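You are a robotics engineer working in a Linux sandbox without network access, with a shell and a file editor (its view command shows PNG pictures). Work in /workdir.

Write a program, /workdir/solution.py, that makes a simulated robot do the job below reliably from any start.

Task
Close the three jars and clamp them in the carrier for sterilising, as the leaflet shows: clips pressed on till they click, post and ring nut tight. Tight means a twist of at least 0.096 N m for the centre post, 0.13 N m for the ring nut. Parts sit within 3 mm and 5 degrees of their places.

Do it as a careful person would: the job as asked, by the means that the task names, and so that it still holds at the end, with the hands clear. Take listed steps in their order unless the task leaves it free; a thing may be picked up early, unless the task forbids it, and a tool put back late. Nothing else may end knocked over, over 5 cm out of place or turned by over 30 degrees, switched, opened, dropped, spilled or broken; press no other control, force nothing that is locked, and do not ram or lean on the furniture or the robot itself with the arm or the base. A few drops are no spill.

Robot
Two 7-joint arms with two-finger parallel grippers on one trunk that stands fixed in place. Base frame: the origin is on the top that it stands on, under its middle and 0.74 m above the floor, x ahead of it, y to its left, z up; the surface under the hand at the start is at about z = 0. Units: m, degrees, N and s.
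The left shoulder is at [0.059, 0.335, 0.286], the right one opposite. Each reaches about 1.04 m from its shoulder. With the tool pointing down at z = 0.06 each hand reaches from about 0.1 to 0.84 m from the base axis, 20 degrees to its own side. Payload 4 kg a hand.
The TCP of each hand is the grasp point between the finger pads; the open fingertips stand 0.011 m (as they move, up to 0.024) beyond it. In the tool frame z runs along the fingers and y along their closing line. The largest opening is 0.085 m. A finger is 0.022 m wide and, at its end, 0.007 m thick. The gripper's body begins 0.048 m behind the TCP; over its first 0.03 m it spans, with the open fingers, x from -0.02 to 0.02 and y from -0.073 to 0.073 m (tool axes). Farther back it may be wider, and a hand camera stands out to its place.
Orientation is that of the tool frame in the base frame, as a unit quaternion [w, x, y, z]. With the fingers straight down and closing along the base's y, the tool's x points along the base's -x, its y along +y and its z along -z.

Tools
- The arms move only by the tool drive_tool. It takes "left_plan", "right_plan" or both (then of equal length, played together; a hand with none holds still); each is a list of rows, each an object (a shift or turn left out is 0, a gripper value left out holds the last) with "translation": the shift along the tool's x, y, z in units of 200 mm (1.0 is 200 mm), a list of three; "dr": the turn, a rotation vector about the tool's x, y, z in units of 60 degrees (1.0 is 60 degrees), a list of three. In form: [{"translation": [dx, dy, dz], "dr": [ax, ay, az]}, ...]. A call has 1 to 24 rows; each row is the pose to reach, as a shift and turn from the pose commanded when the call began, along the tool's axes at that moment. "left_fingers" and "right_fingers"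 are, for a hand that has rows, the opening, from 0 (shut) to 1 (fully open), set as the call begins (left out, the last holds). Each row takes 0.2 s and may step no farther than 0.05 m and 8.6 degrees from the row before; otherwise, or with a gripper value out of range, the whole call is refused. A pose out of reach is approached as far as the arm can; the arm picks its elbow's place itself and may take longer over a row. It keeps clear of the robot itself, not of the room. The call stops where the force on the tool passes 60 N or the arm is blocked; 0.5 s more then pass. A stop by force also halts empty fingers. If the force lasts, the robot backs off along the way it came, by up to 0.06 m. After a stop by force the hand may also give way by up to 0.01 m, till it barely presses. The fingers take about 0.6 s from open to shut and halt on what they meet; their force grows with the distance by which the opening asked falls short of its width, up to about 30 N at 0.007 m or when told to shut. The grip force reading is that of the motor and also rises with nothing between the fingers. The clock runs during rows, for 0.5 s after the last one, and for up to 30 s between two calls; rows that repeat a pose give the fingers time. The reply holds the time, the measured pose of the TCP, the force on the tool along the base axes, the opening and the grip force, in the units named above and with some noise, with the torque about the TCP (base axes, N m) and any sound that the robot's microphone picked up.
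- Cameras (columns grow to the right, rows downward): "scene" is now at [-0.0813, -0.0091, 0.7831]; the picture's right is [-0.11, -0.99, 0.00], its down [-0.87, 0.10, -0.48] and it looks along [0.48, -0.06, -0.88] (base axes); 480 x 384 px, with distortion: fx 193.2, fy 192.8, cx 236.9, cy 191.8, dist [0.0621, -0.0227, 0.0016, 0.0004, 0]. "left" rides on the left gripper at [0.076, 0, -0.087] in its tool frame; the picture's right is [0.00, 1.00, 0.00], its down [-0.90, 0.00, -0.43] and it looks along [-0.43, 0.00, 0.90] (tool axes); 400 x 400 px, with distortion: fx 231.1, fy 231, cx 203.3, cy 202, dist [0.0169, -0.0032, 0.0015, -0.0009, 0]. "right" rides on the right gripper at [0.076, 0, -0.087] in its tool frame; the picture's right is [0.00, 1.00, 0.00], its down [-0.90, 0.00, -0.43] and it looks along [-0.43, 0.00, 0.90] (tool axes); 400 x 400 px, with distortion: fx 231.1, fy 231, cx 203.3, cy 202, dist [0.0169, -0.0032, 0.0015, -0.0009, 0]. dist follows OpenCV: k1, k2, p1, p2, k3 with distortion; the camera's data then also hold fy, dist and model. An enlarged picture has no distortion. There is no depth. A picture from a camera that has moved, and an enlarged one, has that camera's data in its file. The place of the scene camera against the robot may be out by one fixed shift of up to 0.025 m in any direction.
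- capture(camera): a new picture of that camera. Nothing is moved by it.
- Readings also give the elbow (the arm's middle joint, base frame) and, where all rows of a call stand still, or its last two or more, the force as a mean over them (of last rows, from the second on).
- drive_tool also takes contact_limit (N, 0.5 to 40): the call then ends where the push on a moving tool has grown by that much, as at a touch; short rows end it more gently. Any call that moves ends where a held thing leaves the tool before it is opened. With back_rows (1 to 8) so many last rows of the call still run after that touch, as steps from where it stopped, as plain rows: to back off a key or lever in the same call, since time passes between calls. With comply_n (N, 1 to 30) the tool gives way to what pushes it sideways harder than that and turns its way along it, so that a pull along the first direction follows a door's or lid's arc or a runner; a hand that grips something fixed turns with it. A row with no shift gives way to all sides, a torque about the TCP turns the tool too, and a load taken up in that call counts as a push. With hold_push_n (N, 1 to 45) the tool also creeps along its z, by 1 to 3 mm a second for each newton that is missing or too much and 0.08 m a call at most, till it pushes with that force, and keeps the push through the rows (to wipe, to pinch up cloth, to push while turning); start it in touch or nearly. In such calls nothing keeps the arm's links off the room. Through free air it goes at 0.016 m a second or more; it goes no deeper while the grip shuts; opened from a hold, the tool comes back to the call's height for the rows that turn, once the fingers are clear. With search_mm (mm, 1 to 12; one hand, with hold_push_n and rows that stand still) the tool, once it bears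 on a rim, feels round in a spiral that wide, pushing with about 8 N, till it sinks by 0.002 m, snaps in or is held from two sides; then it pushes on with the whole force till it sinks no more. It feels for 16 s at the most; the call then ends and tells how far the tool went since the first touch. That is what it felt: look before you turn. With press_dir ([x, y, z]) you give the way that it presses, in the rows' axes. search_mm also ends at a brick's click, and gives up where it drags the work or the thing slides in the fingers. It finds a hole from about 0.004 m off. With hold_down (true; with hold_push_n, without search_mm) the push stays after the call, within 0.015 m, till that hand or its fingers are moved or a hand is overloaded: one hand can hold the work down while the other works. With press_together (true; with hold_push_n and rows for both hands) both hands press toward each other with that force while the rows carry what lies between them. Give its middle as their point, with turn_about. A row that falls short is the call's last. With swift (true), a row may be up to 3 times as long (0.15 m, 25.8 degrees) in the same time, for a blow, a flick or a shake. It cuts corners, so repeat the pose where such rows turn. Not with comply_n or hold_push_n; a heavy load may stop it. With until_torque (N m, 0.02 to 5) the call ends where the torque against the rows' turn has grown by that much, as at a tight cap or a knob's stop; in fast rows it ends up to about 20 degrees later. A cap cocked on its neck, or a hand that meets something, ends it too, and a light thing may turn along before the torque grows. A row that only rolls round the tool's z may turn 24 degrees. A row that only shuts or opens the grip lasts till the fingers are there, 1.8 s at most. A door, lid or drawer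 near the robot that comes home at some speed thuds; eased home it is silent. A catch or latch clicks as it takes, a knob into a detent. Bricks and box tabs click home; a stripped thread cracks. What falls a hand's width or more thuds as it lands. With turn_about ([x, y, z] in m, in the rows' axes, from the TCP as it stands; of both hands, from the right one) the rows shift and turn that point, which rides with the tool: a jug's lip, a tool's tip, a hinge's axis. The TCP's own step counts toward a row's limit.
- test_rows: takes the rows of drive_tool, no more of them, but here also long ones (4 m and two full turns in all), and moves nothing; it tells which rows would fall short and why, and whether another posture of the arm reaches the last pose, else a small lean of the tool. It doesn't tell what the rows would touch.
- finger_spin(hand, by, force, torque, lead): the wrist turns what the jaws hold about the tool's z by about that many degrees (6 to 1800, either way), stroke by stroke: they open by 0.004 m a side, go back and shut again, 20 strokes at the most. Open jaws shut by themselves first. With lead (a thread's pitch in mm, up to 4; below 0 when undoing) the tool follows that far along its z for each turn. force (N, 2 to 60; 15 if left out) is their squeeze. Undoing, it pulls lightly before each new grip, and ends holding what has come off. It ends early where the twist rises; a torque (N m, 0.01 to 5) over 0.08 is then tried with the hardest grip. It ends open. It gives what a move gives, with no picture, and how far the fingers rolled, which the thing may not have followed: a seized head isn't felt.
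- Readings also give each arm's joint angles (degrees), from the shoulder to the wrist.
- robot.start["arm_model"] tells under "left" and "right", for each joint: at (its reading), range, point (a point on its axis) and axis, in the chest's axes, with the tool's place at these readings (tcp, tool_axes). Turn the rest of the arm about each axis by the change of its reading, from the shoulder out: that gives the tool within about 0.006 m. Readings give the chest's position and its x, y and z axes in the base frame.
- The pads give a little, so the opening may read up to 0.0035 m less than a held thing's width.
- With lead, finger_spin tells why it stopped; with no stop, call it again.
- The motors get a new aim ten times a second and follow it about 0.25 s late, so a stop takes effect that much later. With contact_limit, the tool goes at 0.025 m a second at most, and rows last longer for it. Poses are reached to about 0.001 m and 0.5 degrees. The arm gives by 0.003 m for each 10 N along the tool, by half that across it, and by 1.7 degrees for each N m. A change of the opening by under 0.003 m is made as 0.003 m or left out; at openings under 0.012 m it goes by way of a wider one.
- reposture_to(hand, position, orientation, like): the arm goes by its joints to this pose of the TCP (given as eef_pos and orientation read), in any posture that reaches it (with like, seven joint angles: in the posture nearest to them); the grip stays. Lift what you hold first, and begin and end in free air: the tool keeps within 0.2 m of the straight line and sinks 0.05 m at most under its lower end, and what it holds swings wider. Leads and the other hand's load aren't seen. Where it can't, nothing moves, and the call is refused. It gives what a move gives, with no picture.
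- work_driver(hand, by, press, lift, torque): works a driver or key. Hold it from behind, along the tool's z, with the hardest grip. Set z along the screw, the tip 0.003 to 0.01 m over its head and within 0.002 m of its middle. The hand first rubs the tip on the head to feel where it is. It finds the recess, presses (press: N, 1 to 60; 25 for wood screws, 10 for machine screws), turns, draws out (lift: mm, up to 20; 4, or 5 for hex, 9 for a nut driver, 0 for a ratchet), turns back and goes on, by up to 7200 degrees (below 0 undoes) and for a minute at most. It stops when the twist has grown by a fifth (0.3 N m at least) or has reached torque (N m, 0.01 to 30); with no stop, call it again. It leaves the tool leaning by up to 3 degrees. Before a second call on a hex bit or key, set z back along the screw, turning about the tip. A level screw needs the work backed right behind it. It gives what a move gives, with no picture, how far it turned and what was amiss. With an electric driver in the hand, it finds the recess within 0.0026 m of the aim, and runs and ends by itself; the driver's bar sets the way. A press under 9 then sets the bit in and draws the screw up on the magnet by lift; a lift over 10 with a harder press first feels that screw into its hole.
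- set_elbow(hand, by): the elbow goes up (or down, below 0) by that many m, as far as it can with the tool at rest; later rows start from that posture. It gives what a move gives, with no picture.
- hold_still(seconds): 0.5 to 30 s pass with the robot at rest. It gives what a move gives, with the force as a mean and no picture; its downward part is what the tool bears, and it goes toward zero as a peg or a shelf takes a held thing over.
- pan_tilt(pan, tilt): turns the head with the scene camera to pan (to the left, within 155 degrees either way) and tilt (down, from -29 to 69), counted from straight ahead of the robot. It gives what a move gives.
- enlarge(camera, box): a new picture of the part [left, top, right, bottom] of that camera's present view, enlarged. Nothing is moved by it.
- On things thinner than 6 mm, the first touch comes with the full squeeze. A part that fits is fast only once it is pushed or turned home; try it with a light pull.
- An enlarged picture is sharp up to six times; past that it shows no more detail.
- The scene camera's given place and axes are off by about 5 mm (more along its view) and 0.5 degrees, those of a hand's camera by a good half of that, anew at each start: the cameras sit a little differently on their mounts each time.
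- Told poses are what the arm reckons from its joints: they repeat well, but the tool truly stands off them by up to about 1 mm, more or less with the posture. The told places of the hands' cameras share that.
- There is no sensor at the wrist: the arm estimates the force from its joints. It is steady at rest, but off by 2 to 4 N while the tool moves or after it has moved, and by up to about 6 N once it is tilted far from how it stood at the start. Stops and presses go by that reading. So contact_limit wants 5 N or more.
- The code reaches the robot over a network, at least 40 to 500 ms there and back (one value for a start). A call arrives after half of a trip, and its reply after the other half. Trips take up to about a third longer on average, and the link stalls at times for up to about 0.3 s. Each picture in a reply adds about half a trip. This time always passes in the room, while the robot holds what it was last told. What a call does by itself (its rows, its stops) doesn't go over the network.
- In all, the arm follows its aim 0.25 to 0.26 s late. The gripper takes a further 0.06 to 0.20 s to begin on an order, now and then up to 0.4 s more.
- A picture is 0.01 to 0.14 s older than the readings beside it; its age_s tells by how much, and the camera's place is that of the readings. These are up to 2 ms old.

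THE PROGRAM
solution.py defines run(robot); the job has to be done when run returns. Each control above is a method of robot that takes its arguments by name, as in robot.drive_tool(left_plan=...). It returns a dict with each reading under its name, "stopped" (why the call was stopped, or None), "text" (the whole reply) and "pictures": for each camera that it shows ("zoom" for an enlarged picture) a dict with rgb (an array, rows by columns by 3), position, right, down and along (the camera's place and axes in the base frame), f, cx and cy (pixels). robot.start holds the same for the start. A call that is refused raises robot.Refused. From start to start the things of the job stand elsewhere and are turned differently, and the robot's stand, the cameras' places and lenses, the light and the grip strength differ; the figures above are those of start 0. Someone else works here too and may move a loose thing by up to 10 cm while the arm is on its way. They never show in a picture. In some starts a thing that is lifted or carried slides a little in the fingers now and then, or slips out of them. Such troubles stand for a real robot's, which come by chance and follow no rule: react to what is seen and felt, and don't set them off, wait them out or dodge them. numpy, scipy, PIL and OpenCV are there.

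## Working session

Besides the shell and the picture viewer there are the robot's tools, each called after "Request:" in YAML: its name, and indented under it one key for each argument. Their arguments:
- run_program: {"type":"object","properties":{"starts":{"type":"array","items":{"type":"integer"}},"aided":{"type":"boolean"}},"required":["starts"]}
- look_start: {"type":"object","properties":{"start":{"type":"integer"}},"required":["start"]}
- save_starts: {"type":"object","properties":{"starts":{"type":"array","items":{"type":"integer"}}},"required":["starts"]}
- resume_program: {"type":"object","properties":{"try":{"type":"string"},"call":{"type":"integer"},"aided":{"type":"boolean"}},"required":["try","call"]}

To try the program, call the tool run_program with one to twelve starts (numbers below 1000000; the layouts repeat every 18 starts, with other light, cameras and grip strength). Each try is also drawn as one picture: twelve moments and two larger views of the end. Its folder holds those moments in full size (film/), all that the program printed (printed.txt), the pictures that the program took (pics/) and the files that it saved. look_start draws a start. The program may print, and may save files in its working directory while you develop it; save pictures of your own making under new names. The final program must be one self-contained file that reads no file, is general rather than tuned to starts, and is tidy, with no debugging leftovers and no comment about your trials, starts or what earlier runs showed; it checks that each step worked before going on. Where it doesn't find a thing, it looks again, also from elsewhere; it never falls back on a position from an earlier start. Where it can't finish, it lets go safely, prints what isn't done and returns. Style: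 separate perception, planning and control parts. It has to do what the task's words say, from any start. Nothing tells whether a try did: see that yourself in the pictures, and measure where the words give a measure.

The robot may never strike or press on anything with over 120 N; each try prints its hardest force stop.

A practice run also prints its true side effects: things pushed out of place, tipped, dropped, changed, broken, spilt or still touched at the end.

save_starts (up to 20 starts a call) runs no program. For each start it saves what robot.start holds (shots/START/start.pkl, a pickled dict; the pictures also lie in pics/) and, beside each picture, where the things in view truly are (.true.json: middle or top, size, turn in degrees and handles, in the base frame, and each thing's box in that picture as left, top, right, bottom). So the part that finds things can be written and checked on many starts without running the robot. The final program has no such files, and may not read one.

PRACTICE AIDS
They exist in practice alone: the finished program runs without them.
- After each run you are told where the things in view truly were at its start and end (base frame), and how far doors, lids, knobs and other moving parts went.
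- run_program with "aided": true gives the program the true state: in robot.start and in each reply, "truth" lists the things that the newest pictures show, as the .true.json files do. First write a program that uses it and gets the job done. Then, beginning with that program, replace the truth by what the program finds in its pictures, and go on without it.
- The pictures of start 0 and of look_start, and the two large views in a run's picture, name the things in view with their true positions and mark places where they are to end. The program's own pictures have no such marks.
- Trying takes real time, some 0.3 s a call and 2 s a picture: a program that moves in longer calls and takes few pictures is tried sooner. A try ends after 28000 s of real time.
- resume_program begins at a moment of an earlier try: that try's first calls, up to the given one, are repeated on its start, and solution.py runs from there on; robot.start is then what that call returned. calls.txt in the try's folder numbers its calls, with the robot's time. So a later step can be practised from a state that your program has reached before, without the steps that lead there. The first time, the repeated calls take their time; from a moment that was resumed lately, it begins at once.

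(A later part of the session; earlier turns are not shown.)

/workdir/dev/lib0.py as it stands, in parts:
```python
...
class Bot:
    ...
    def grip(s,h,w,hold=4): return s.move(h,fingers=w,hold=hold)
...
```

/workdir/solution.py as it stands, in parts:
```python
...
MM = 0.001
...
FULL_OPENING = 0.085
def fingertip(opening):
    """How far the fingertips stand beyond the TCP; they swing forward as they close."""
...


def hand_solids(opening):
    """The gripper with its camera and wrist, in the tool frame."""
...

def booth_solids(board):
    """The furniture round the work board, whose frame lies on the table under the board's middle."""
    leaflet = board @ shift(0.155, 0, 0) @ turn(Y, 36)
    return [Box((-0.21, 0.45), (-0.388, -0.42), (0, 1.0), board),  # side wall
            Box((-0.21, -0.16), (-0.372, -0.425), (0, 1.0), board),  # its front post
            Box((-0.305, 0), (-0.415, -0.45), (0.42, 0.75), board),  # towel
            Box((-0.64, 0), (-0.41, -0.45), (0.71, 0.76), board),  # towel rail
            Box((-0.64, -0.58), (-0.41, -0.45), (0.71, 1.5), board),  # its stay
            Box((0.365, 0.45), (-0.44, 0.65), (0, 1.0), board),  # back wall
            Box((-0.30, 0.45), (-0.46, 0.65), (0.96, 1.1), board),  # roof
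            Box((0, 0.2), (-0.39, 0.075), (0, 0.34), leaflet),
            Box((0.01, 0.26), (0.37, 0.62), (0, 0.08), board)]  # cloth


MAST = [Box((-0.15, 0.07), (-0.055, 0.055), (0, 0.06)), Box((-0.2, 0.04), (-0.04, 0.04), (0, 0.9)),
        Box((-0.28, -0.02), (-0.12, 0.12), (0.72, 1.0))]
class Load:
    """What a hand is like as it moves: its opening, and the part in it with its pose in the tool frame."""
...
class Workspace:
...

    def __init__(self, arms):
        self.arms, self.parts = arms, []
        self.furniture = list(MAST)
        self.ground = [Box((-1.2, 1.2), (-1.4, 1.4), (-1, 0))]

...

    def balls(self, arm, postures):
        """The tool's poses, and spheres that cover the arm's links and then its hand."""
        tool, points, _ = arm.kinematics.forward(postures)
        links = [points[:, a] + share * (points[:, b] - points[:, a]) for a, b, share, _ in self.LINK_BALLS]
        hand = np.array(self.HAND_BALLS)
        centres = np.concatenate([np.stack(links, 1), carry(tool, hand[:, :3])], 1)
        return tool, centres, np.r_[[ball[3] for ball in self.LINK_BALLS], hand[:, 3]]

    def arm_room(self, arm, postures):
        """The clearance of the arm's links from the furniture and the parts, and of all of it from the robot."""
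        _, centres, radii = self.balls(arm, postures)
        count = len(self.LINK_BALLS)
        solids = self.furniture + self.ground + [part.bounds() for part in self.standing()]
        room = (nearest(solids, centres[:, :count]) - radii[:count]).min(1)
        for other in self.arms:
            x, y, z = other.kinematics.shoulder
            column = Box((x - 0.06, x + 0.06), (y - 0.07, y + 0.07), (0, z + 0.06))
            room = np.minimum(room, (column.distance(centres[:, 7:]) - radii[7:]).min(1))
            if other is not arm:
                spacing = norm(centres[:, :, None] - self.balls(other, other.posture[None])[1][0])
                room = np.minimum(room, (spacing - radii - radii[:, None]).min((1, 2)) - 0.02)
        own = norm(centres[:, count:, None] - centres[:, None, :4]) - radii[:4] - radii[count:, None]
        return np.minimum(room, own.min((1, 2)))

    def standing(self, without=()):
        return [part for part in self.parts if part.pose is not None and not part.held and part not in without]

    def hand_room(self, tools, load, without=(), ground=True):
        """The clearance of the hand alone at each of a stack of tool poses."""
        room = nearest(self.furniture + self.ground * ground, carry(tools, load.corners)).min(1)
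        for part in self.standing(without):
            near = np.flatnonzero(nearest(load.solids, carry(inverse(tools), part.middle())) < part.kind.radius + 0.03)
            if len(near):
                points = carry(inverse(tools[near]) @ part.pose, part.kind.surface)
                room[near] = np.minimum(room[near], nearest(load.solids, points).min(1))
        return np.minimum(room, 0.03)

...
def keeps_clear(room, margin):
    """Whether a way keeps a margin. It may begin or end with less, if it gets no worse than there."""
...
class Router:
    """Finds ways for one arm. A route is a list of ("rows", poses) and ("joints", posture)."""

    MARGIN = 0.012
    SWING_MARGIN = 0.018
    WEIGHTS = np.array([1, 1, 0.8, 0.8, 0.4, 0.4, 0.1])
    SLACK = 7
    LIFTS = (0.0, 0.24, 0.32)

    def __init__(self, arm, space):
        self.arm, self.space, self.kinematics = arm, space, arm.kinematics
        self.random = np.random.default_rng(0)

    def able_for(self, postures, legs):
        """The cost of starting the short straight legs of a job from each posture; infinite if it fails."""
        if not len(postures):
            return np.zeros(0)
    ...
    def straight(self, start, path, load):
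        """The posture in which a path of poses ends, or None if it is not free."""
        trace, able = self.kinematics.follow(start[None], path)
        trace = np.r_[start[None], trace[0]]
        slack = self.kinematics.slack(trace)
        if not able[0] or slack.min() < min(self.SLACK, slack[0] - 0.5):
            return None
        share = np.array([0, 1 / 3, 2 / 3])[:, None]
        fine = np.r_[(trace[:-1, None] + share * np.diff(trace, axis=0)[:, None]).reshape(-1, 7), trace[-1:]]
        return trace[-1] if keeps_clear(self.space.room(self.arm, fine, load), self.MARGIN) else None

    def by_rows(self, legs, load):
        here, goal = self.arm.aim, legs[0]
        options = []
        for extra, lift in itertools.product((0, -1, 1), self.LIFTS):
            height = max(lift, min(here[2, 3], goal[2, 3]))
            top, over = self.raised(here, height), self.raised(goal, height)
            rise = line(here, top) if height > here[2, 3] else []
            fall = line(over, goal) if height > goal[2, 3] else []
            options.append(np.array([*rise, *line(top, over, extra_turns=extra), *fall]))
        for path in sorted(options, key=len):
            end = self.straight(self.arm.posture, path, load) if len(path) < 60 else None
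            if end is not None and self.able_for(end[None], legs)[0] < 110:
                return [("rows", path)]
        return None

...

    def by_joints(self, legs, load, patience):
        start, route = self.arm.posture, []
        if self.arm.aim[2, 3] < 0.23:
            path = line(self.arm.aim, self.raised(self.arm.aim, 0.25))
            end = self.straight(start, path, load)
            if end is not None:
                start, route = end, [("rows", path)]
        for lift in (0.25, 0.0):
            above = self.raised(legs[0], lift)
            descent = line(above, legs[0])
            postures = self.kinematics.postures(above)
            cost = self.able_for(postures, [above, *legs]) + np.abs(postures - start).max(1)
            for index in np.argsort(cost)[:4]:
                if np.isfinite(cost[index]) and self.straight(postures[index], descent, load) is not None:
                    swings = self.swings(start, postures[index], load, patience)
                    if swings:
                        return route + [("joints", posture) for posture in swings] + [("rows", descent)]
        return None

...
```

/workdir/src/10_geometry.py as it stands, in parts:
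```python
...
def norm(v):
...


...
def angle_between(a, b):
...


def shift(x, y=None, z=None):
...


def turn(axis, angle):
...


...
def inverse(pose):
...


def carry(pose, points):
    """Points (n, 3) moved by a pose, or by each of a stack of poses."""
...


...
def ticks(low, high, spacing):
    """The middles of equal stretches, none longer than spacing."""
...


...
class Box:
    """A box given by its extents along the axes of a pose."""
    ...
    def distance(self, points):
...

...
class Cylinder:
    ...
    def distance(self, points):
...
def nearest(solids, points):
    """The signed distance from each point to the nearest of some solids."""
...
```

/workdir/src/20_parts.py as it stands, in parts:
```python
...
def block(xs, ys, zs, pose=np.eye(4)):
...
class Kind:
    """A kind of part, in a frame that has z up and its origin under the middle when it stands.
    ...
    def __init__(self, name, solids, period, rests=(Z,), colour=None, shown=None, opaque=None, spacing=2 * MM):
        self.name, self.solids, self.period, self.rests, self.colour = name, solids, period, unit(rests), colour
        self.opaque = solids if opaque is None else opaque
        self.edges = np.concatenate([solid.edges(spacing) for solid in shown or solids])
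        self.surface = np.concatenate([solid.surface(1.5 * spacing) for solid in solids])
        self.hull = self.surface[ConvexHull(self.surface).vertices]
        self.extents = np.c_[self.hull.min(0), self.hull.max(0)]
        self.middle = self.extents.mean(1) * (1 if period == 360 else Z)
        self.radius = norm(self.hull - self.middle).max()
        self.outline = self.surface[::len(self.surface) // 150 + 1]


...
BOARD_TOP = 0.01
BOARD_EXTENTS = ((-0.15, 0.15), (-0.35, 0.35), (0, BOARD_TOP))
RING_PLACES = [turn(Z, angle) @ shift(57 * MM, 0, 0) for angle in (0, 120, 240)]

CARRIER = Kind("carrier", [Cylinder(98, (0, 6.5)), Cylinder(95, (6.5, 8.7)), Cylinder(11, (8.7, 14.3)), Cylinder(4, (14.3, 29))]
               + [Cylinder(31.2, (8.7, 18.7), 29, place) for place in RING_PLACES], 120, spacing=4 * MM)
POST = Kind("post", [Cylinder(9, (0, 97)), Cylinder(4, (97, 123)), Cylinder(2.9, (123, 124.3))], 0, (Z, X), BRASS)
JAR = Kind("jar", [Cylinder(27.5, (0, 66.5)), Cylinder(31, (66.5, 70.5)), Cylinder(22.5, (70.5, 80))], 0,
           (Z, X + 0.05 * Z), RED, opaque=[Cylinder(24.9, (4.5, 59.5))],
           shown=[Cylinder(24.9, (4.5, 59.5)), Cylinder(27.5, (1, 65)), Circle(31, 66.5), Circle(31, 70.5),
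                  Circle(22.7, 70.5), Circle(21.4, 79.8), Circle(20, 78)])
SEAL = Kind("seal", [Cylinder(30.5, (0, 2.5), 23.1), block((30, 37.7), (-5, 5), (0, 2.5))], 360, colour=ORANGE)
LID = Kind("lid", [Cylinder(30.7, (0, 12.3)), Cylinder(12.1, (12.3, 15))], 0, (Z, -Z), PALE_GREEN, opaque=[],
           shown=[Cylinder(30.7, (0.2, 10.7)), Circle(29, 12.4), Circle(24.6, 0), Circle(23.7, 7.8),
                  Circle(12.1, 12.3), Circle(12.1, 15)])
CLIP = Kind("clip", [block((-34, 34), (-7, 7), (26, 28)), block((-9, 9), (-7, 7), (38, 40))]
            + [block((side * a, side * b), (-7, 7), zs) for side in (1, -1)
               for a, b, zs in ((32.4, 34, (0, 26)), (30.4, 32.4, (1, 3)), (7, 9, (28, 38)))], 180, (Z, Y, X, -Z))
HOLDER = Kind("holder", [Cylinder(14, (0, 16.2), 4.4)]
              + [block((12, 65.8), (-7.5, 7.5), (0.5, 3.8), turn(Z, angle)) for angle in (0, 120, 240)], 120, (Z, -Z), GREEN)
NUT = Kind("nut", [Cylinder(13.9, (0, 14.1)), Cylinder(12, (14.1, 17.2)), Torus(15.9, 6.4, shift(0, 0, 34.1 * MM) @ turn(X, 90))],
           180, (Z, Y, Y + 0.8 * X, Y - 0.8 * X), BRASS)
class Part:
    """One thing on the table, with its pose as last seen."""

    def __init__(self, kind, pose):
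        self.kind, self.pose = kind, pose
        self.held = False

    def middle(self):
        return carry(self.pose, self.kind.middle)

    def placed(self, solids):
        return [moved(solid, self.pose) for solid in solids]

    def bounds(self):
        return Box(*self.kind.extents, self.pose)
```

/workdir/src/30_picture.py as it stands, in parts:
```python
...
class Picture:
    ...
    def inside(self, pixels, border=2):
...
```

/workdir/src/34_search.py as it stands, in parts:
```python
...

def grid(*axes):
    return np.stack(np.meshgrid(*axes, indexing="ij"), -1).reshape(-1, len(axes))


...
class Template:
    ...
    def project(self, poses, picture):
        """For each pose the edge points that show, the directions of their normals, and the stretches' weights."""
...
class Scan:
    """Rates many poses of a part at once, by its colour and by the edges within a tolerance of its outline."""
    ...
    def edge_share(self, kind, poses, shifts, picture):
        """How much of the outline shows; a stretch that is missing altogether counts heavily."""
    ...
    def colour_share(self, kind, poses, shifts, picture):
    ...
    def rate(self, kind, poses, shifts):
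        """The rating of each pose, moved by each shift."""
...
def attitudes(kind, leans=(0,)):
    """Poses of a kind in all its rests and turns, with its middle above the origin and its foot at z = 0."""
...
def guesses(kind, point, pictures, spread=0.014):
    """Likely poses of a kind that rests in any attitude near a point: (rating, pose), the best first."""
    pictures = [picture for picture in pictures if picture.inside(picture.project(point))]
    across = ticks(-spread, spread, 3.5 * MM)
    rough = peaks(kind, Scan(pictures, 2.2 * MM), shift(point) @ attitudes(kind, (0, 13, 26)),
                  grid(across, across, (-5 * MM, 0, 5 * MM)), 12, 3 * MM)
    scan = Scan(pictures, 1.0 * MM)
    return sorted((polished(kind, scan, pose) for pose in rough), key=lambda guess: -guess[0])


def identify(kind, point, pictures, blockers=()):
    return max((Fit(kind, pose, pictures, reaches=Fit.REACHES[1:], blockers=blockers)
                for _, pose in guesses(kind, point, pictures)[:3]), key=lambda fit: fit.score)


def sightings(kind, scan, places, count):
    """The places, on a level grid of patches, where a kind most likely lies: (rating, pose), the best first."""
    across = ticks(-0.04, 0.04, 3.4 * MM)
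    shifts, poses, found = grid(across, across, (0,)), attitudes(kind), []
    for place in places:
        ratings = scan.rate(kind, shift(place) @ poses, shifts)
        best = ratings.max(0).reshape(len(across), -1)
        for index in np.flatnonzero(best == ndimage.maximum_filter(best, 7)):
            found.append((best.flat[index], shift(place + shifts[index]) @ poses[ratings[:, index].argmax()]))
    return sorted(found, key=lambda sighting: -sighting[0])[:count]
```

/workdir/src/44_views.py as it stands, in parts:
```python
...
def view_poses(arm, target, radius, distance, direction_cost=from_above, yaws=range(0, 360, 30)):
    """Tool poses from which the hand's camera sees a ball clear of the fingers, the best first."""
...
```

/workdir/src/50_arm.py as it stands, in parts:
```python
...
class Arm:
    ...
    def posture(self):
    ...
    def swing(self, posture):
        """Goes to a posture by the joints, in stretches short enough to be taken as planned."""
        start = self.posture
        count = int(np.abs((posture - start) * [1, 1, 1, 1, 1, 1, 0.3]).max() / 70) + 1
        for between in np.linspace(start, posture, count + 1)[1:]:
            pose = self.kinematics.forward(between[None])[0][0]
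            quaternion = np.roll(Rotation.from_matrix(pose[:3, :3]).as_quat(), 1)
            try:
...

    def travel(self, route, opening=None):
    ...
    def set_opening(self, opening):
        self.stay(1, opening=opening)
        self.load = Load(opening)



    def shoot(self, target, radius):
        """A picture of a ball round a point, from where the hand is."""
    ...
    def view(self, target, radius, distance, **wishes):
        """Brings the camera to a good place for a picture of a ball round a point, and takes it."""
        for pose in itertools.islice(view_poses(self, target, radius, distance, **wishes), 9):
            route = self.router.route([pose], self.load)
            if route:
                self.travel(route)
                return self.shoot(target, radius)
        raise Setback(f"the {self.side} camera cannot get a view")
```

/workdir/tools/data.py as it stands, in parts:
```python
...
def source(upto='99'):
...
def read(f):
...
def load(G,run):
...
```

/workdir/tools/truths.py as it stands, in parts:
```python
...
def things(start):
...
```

```bash
cd /workdir && python3 - <<'E'
import re
p='src/42_space.py'; s=open(p).read()
s=s.replace('''def booth_solids(board):
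    """The furniture round the work board, whose frame lies on the table under the board's middle."""
''','''def towel_solid(board):
    return Box((-0.305, 0), (-0.415, -0.45), (0.42, 0.75), board)


def booth_solids(board):
    """The furniture round the work board, whose frame lies on the table under the board's middle."""
''')
s=s.replace("            Box((-0.305, 0), (-0.415, -0.45), (0.42, 0.75), board),  # towel\n","")
s=s.replace("Box((-0.64, 0), (-0.41, -0.45), (0.71, 0.76), board),  # towel rail","Box((-0.64, 0), (-0.405, -0.455), (0.705, 0.765), board),  # towel rail")
a=s.index("    def __init__(self, arms):"); b=s.index("    def balls(")
s=s[:a]+'''    def __init__(self, arms, board):
        self.arms, self.parts = arms, []
        self.unexplored = [Box((-0.22, 0.3), (-0.39, 0.39), (0, 0.14), board)]
        self.columns = [Box((x - 0.06, x + 0.06), (y - 0.07, y + 0.07), (0, z + 0.06))
                        for x, y, z in (arm.kinematics.shoulder for arm in arms)]
        self.furnish(board)

    def furnish(self, board):
        self.board, self.towel = board, towel_solid(board)
        self.furniture = MAST + booth_solids(board)
        self.ground = [Box((-1.2, 1.2), (-1.4, 1.4), (-1, 0)), Box(*BOARD.extents, board @ shift(0, 0, 0))]

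    def furniture_room(self, points, radii=0.0):
        """The clearance from the furniture. The towel yields, so brushing it counts as tight but not as blocked."""
        towel = self.towel.distance(points) - radii
        towel = np.where(towel < 0.01, 0.005 + 0.005 * np.exp(np.minimum(towel - 0.01, 0) / 0.02), towel)
        return np.minimum(nearest(self.furniture + self.unexplored, points) - radii, towel)

'''.replace(" @ shift(0, 0, 0)","")+s[b:]
a=s.index("        solids = self.furniture + self.ground + [part.bounds() for part in self.standing()]\n        room"); b=s.index("        own = norm(")
s=s[:a]+'''        solids = self.ground + [part.bounds() for part in self.standing()]
        room = np.min([(nearest(solids, centres[:, :count]) - radii[:count]).min(1),
                       self.furniture_room(centres[:, :count], radii[:count]).min(1),
                       (nearest(self.columns, centres[:, 7:]) - radii[7:]).min(1)], axis=0)
        for other in self.arms:
            if other is not arm:
                spacing = norm(centres[:, :, None] - self.balls(other, other.posture[None])[1][0])
                room = np.minimum(room, (spacing - radii - radii[:, None]).min((1, 2)) - 0.02)
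'''+s[b:]
s=s.replace('''    def hand_room(self, tools, load, without=(), ground=True):
        """The clearance of the hand alone at each of a stack of tool poses."""
        room = nearest(self.furniture + self.ground * ground, carry(tools, load.corners)).min(1)
''','''    def hand_room(self, tools, load, without=()):
        """The clearance of the hand alone at each of a stack of tool poses; the level ground needs least margin."""
        corners = carry(tools, load.corners)
        room = np.minimum(self.furniture_room(corners) - 2 * MM, nearest(self.ground, corners) + 2 * MM).min(1)
''')
s=s.replace('''        solids = self.furniture + self.ground + [part.bounds() for part in self.standing()]
        return nearest(solids, carry(tools, load.cargo)).min(1)
''','''        points = carry(tools, load.cargo)
        solids = self.ground + [solid for part in self.standing() for solid in part.placed(part.kind.solids)]
        return np.minimum(nearest(solids, points), self.furniture_room(points)).min(1)
''')
s=s.replace("    LIFTS = (0.0, 0.24, 0.32)\n","    LIFTS = (0.19, 0.25, 0.32)\n    LOADED_LIFTS = (0.0, 0.11, 0.14, 0.17, 0.2, 0.23, 0.26, 0.32)\n")
s=s.replace('''        options = []
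        for extra, lift in itertools.product((0, -1, 1), self.LIFTS):
            height = max(lift, min(here[2, 3], goal[2, 3]))
            top, over''','''        near = norm(here[:2, 3] - goal[:2, 3]) < 0.05
        lifts = self.LOADED_LIFTS if load.part or near else self.LIFTS
        options = []
        for extra, height in itertools.product((0, -1, 1), np.unique(np.maximum(lifts, min(here[2, 3], goal[2, 3])))):
            top, over''')
s=s.replace('''        for path in sorted(options, key=len):
            end = self.straight(self.arm.posture, path, load) if len(path) < 60 else None
''','''        for path in sorted(options, key=lambda path: len(path) + 100 * path[:, 2, 3].max()):
            end = self.straight(self.arm.posture, path, load) if len(path) < 70 else None
''')
s=s.replace('''        return trace[-1] if keeps_clear(self.space.room(self.arm, fine, load), self.MARGIN) else None''','''        return trace[-1] if keeps_clear(self.space.room(self.arm, fine, load), self.MARGIN) else None''')
open(p,'w').write(s)

p='src/20_parts.py'; s=open(p).read()
s=s.replace("BOARD_EXTENTS = ((-0.15, 0.15), (-0.35, 0.35), (0, BOARD_TOP))\n","CARRIER_ON_BOARD = shift(0.04, 0, BOARD_TOP) @ turn(Z, 60)\n")
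s=s.replace('CARRIER = Kind(','BOARD = Kind("board", [block((-150, 150), (-350, 350), (0, 10))], 180, spacing=8 * MM)\nSTICKS = Kind("sticks", [block((-30, 30), (side * 8, side * 14), (-8, 0)) for side in (1, -1)], 180)\nCARRIER = Kind(')
s=s.replace('''        self.opaque = solids if opaque is None else opaque
''','''        self.glass, self.opaque = shown is not None, solids if opaque is None else opaque
''')
s=s.replace('''    """One thing on the table, with its pose as last seen."""

    def __init__(self, kind, pose):
        self.kind, self.pose = kind, pose
        self.held = False
''','''    """One thing on the table, with its pose as last seen; a part that has gone missing is lost."""

    def __init__(self, kind, pose):
        self.kind, self.pose = kind, pose
        self.held = self.lost = self.fitted = False
''')
s=s.replace('''    def bounds(self):''','''    def tilt(self):
        return angle_between(self.pose[:3, 2], Z)

    def bounds(self):''')
open(p,'w').write(s)
s=open('src/42_space.py').read().replace("if part.pose is not None and not part.held and part not in without","if not (part.held or part.lost or part in without)"); open('src/42_space.py','w').write(s)

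p='src/34_search.py'; s=open(p).read()
s=s.replace('''def identify(kind, point, pictures, blockers=()):
    return max((Fit(kind, pose, pictures, reaches=Fit.REACHES[1:], blockers=blockers)
                for _, pose in guesses(kind, point, pictures)[:3]), key=lambda fit: fit.score)
''','''def convincing(fit):
    """Whether a fit shows the part itself, and not just edges of other things."""
    scan, here = Scan([trace.picture for trace in fit.traces], 0.6 * MM), (fit.kind, fit.pose[None], np.zeros((1, 3)))
    if not scan.edges:
        return False
    share = np.mean([scan.edge_share(*here, picture) for picture in scan.edges])
    colour = np.mean([scan.colour_share(*here, picture) for picture in scan.edges]) if fit.kind.colour else 1
    return np.sqrt(fit.score * max(share, 0)) * min(1, colour / 0.3) > (0.18 if fit.kind.glass else 0.27)


def identify(kind, point, pictures, blockers=()):
    """The best fit of a kind that rests in any attitude near a point."""
    return max((Fit(kind, pose, pictures, reaches=Fit.REACHES[1:], blockers=blockers)
                for _, pose in guesses(kind, point, pictures)[:3]), key=lambda fit: fit.score)
''')
s=s.replace('''    pictures = [picture for picture in pictures if picture.inside(picture.project(point))]
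''','')
s=s.replace('def sightings(kind, scan, places, count):','def sightings(kind, scan, places, leans=(0,)):').replace('attitudes(kind), []','attitudes(kind, leans), []').replace('key=lambda sighting: -sighting[0])[:count]','key=lambda sighting: -sighting[0])')
s=s.replace('''"""The places, on a level grid of patches, where a kind most likely lies: (rating, pose), the best first."""''','''"""Where in the square patches round some places a kind may lie: (rating, pose), the best first."""''')
s=s.replace("across = ticks(-0.04, 0.04, 3.4 * MM)","across = ticks(-PATCH / 2, PATCH / 2, 3.4 * MM)")
s=s.replace("def grid(*axes):","PATCH = 0.08\n\n\ndef grid(*axes):")
s=s.replace("np.flatnonzero(best == ndimage.maximum_filter(best, 7))","np.flatnonzero((best == ndimage.maximum_filter(best, 7)) & (best > 0.1))")
s=s.replace('''    for place in places:
        ratings = scan.rate(kind, shift(place) @ poses, shifts)''','''    for place in places:
        ratings = scan.rate(kind, shift(place) @ poses, shifts)''')
open(p,'w').write(s)

p='src/50_arm.py'; s=open(p).read()
s=s.replace('''        count = int(np.abs((posture - start) * [1, 1, 1, 1, 1, 1, 0.3]).max() / 70) + 1''','''        count = int(np.abs((posture - start) * [1, 1, 1, 1, 1, 1, 0.25]).max() / 35) + 1''')
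s=s.replace('''        for pose in itertools.islice(view_poses(self, target, radius, distance, **wishes), 9):
            route = self.router.route([pose], self.load)
            if route:
                self.travel(route)
                return self.shoot(target, radius)
''','''        poses = list(itertools.islice(view_poses(self, target, radius, distance, **wishes), 6))
        for way, pose in itertools.product((self.router.by_rows, self.router.by_joints), poses):
            route = way([pose], self.load)
            if route:
                self.travel(route)
                return self.shoot(target, radius)
''')
s=s.replace("        self.load = Load(opening)\n\n\n\n","        self.load = Load(opening)\n\n")
open(p,'w').write(s)
s=open('src/42_space.py').read().replace("def by_joints(self, legs, load, patience):","def by_joints(self, legs, load, patience=40):"); open('src/42_space.py','w').write(s)
E
cat > src/46_grips.py <<'E'
# ======================================================================================
# Planning: grips
# ======================================================================================

DOWN = np.diag([-1.0, 1, -1, 1])
BACK_OFF = 0.045


def backed_off(tool, distance=BACK_OFF):
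    return tool @ shift(0, 0, -distance)


def lifted(pose, height):
    return shift(0, 0, height) @ pose


def pitch(tools):
    return angle_between(tools[..., :3, 2], -Z)


class Grip:
    """A way to hold a kind of part: the tool's pose in the part's frame, and the width between the pads.

    seats tells whether the part can be fitted to its place with this grip.
    """

    def __init__(self, fingertips, width, seats, cost):
        self.pose, self.width, self.seats, self.cost = backed_off(fingertips, fingertip(width)), width, seats, cost
        self.opening = min(width + 12 * MM, FULL_OPENING)

    def suits(self, kind):
        """Whether only the pads touch the part, and nothing does on the way in."""
        stages = [(self.width + 1 * MM, 0)] + [(self.opening, back) for back in (0, 0.01, 0.02, 0.03)]
        return all(nearest(hand_solids(opening), carry(inverse(backed_off(self.pose, back)), kind.surface)).min() > 0
                   for opening, back in stages)


def grip_family(width, tips, turns=range(0, 360, 15), axes=np.eye(4), seats=False, cost=0):
    """Grips from above some axes, closing along their y and turned about their z.

    Each tip gives the tool's lean towards x and the x and z of the fingertips; lengths are in millimetres.
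    """
    return [Grip(axes @ turn(Z, angle) @ shift(x * MM, 0, z * MM) @ turn(Y, lean) @ DOWN, width * MM, seats, cost)
            for angle in turns for lean, x, z in tips]


def both_ways(*tips):
    return [(side * lean, side * x, z) for lean, x, z in tips for side in ((1, -1) if lean else (1,))]


ALONG_X, ALONG_Y = (90, 270), (0, 180)
GRIP_FAMILIES = {
    POST: grip_family(18, [(0, 0, 70)], seats=True) + grip_family(18, [(35, 1, 66), (45, 0, 66), (55, -1, 66), (90, -7, 55)]),
    JAR: grip_family(62, [(0, 0, 58)], seats=True) + grip_family(62, both_ways((15, 0, 59)), seats=True, cost=40)
    + grip_family(55, [(40, 0, 20), (47, -3, 22), (55, -5, 26)] + both_ways((70, -8, 30), (90, -8, 36), (110, -8, 40))),
    SEAL: grip_family(10, [(0, 44.5, -4), (-15, 45.1, -1.2), (-25, 45.5, 0.6)], (0,), seats=True)
    + grip_family(10, [(0, -44.5, -4), (15, -45.1, -1.2), (25, -45.5, 0.6)], (180,), seats=True, cost=60),
    LID: grip_family(61.4, both_ways((0, 0, 2), (15, 0, 4.5), (25, 0, 6.2)), seats=True),
    CLIP: grip_family(18, [(0, 0, 28.8)], ALONG_X, seats=True)
    + grip_family(68, both_ways((35, 3.5, 12), (45, 2.3, 12), (55, 0.8, 13), (70, -1.7, 16), (90, -5.5, 15), (110, -1.7, 16)), ALONG_X)
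    + grip_family(18, both_ways((35, 3.5, 32.3), (45, 2.3, 34.8), (90, -5.5, 40.5)), ALONG_X, cost=40)
    + grip_family(14, both_ways((0, 0, 20), (15, 0, 21), (30, 0, 22)), ALONG_Y)
    + [grip for side in (1, -1) for grip in grip_family(
        14, both_ways((0, 0, -5.5), (15, 0, -2.7), (28, 0, -0.4)), ALONG_Y, shift(0, 0, 33 * MM) @ turn(X, side * 90))],
    HOLDER: grip_family(28, both_ways((0, 0, 5.5), (15, 0, 8.2)), seats=True),
    NUT: grip_family(6.4, [(0, 0, 19)], ALONG_Y, seats=True) + grip_family(6.4, both_ways((25, 0, 32)), ALONG_Y)
    + grip_family(27.8, both_ways((75, -3, 7.5), (90, -6, 7), (105, -4, 6)), range(0, 360, 10)),
}
SAFE_LEANS = {NUT: (0, 12, 22), JAR: (0, 10)}


@functools.cache
def grips_for(kind):
    return [grip for grip in GRIP_FAMILIES[kind] if grip.suits(kind)]


E
cat > /tmp/g.py <<'E'
import sys,time; sys.path.insert(0,'/workdir/tools')
from data import *
t=time.time(); G=source('46'); globals().update({k:v for k,v in G.items() if not k.startswith('__')}); print('load',time.time()-t)
from collections import Counter
for k in GRIP_FAMILIES:
    t=time.time(); ok=grips_for(k); key=lambda g:(round(g.width*1e3),round(pitch(g.pose)*np.sign(g.pose[2,0]+1e-9)))
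    a,b=Counter(map(key,GRIP_FAMILIES[k])),Counter(map(key,ok)); print(k.name,'%.1fs'%(time.time()-t),' '.join(f'{x}:{b[x]}/{a[x]}' for x in a))
E
python3 /tmp/g.py
```

```text
load 0.6329121589660645
post 0.9s (18, 0):0/24 (18, 35):24/24 (18, 45):24/24 (18, 55):24/24 (18, 90):24/24
jar 5.7s (62, 0):24/24 (62, 15):24/24 (62, -15):24/24 (55, 40):0/24 (55, 47):0/24 (55, 55):0/24 (55, 70):24/24 (55, -70):24/24 (55, 90):24/24 (55, -90):24/24 (55, 110):24/24 (55, -110):24/24
seal 0.0s (10, 0):2/2 (10, -15):1/1 (10, -25):1/1 (10, 15):1/1 (10, 25):1/1
lid 1.2s (61, 0):24/24 (61, 15):24/24 (61, -15):24/24 (61, 25):24/24 (61, -25):24/24
clip 0.5s (18, 0):2/2 (68, 35):2/2 (68, -35):2/2 (68, 45):2/2 (68, -45):2/2 (68, 55):2/2 (68, -55):2/2 (68, 70):2/2 (68, -70):2/2 (68, 90):2/2 (68, -90):2/2 (68, 110):2/2 (68, -110):2/2 (18, 35):2/2 (18, -35):2/2 (18, 45):2/2 (18, -45):2/2 (18, 90):2/2 (18, -90):2/2 (14, 0):2/2 (14, 15):2/2 (14, -15):2/2 (14, 30):2/2 (14, -30):2/2 (14, 90):20/20
holder 0.7s (28, 0):24/24 (28, 15):24/24 (28, -15):24/24
nut 1.5s (6, 0):2/2 (6, 25):2/2 (6, -25):2/2 (28, 75):36/36 (28, -75):36/36 (28, 90):36/36 (28, -90):36/36 (28, 105):36/36 (28, -105):36/36
```

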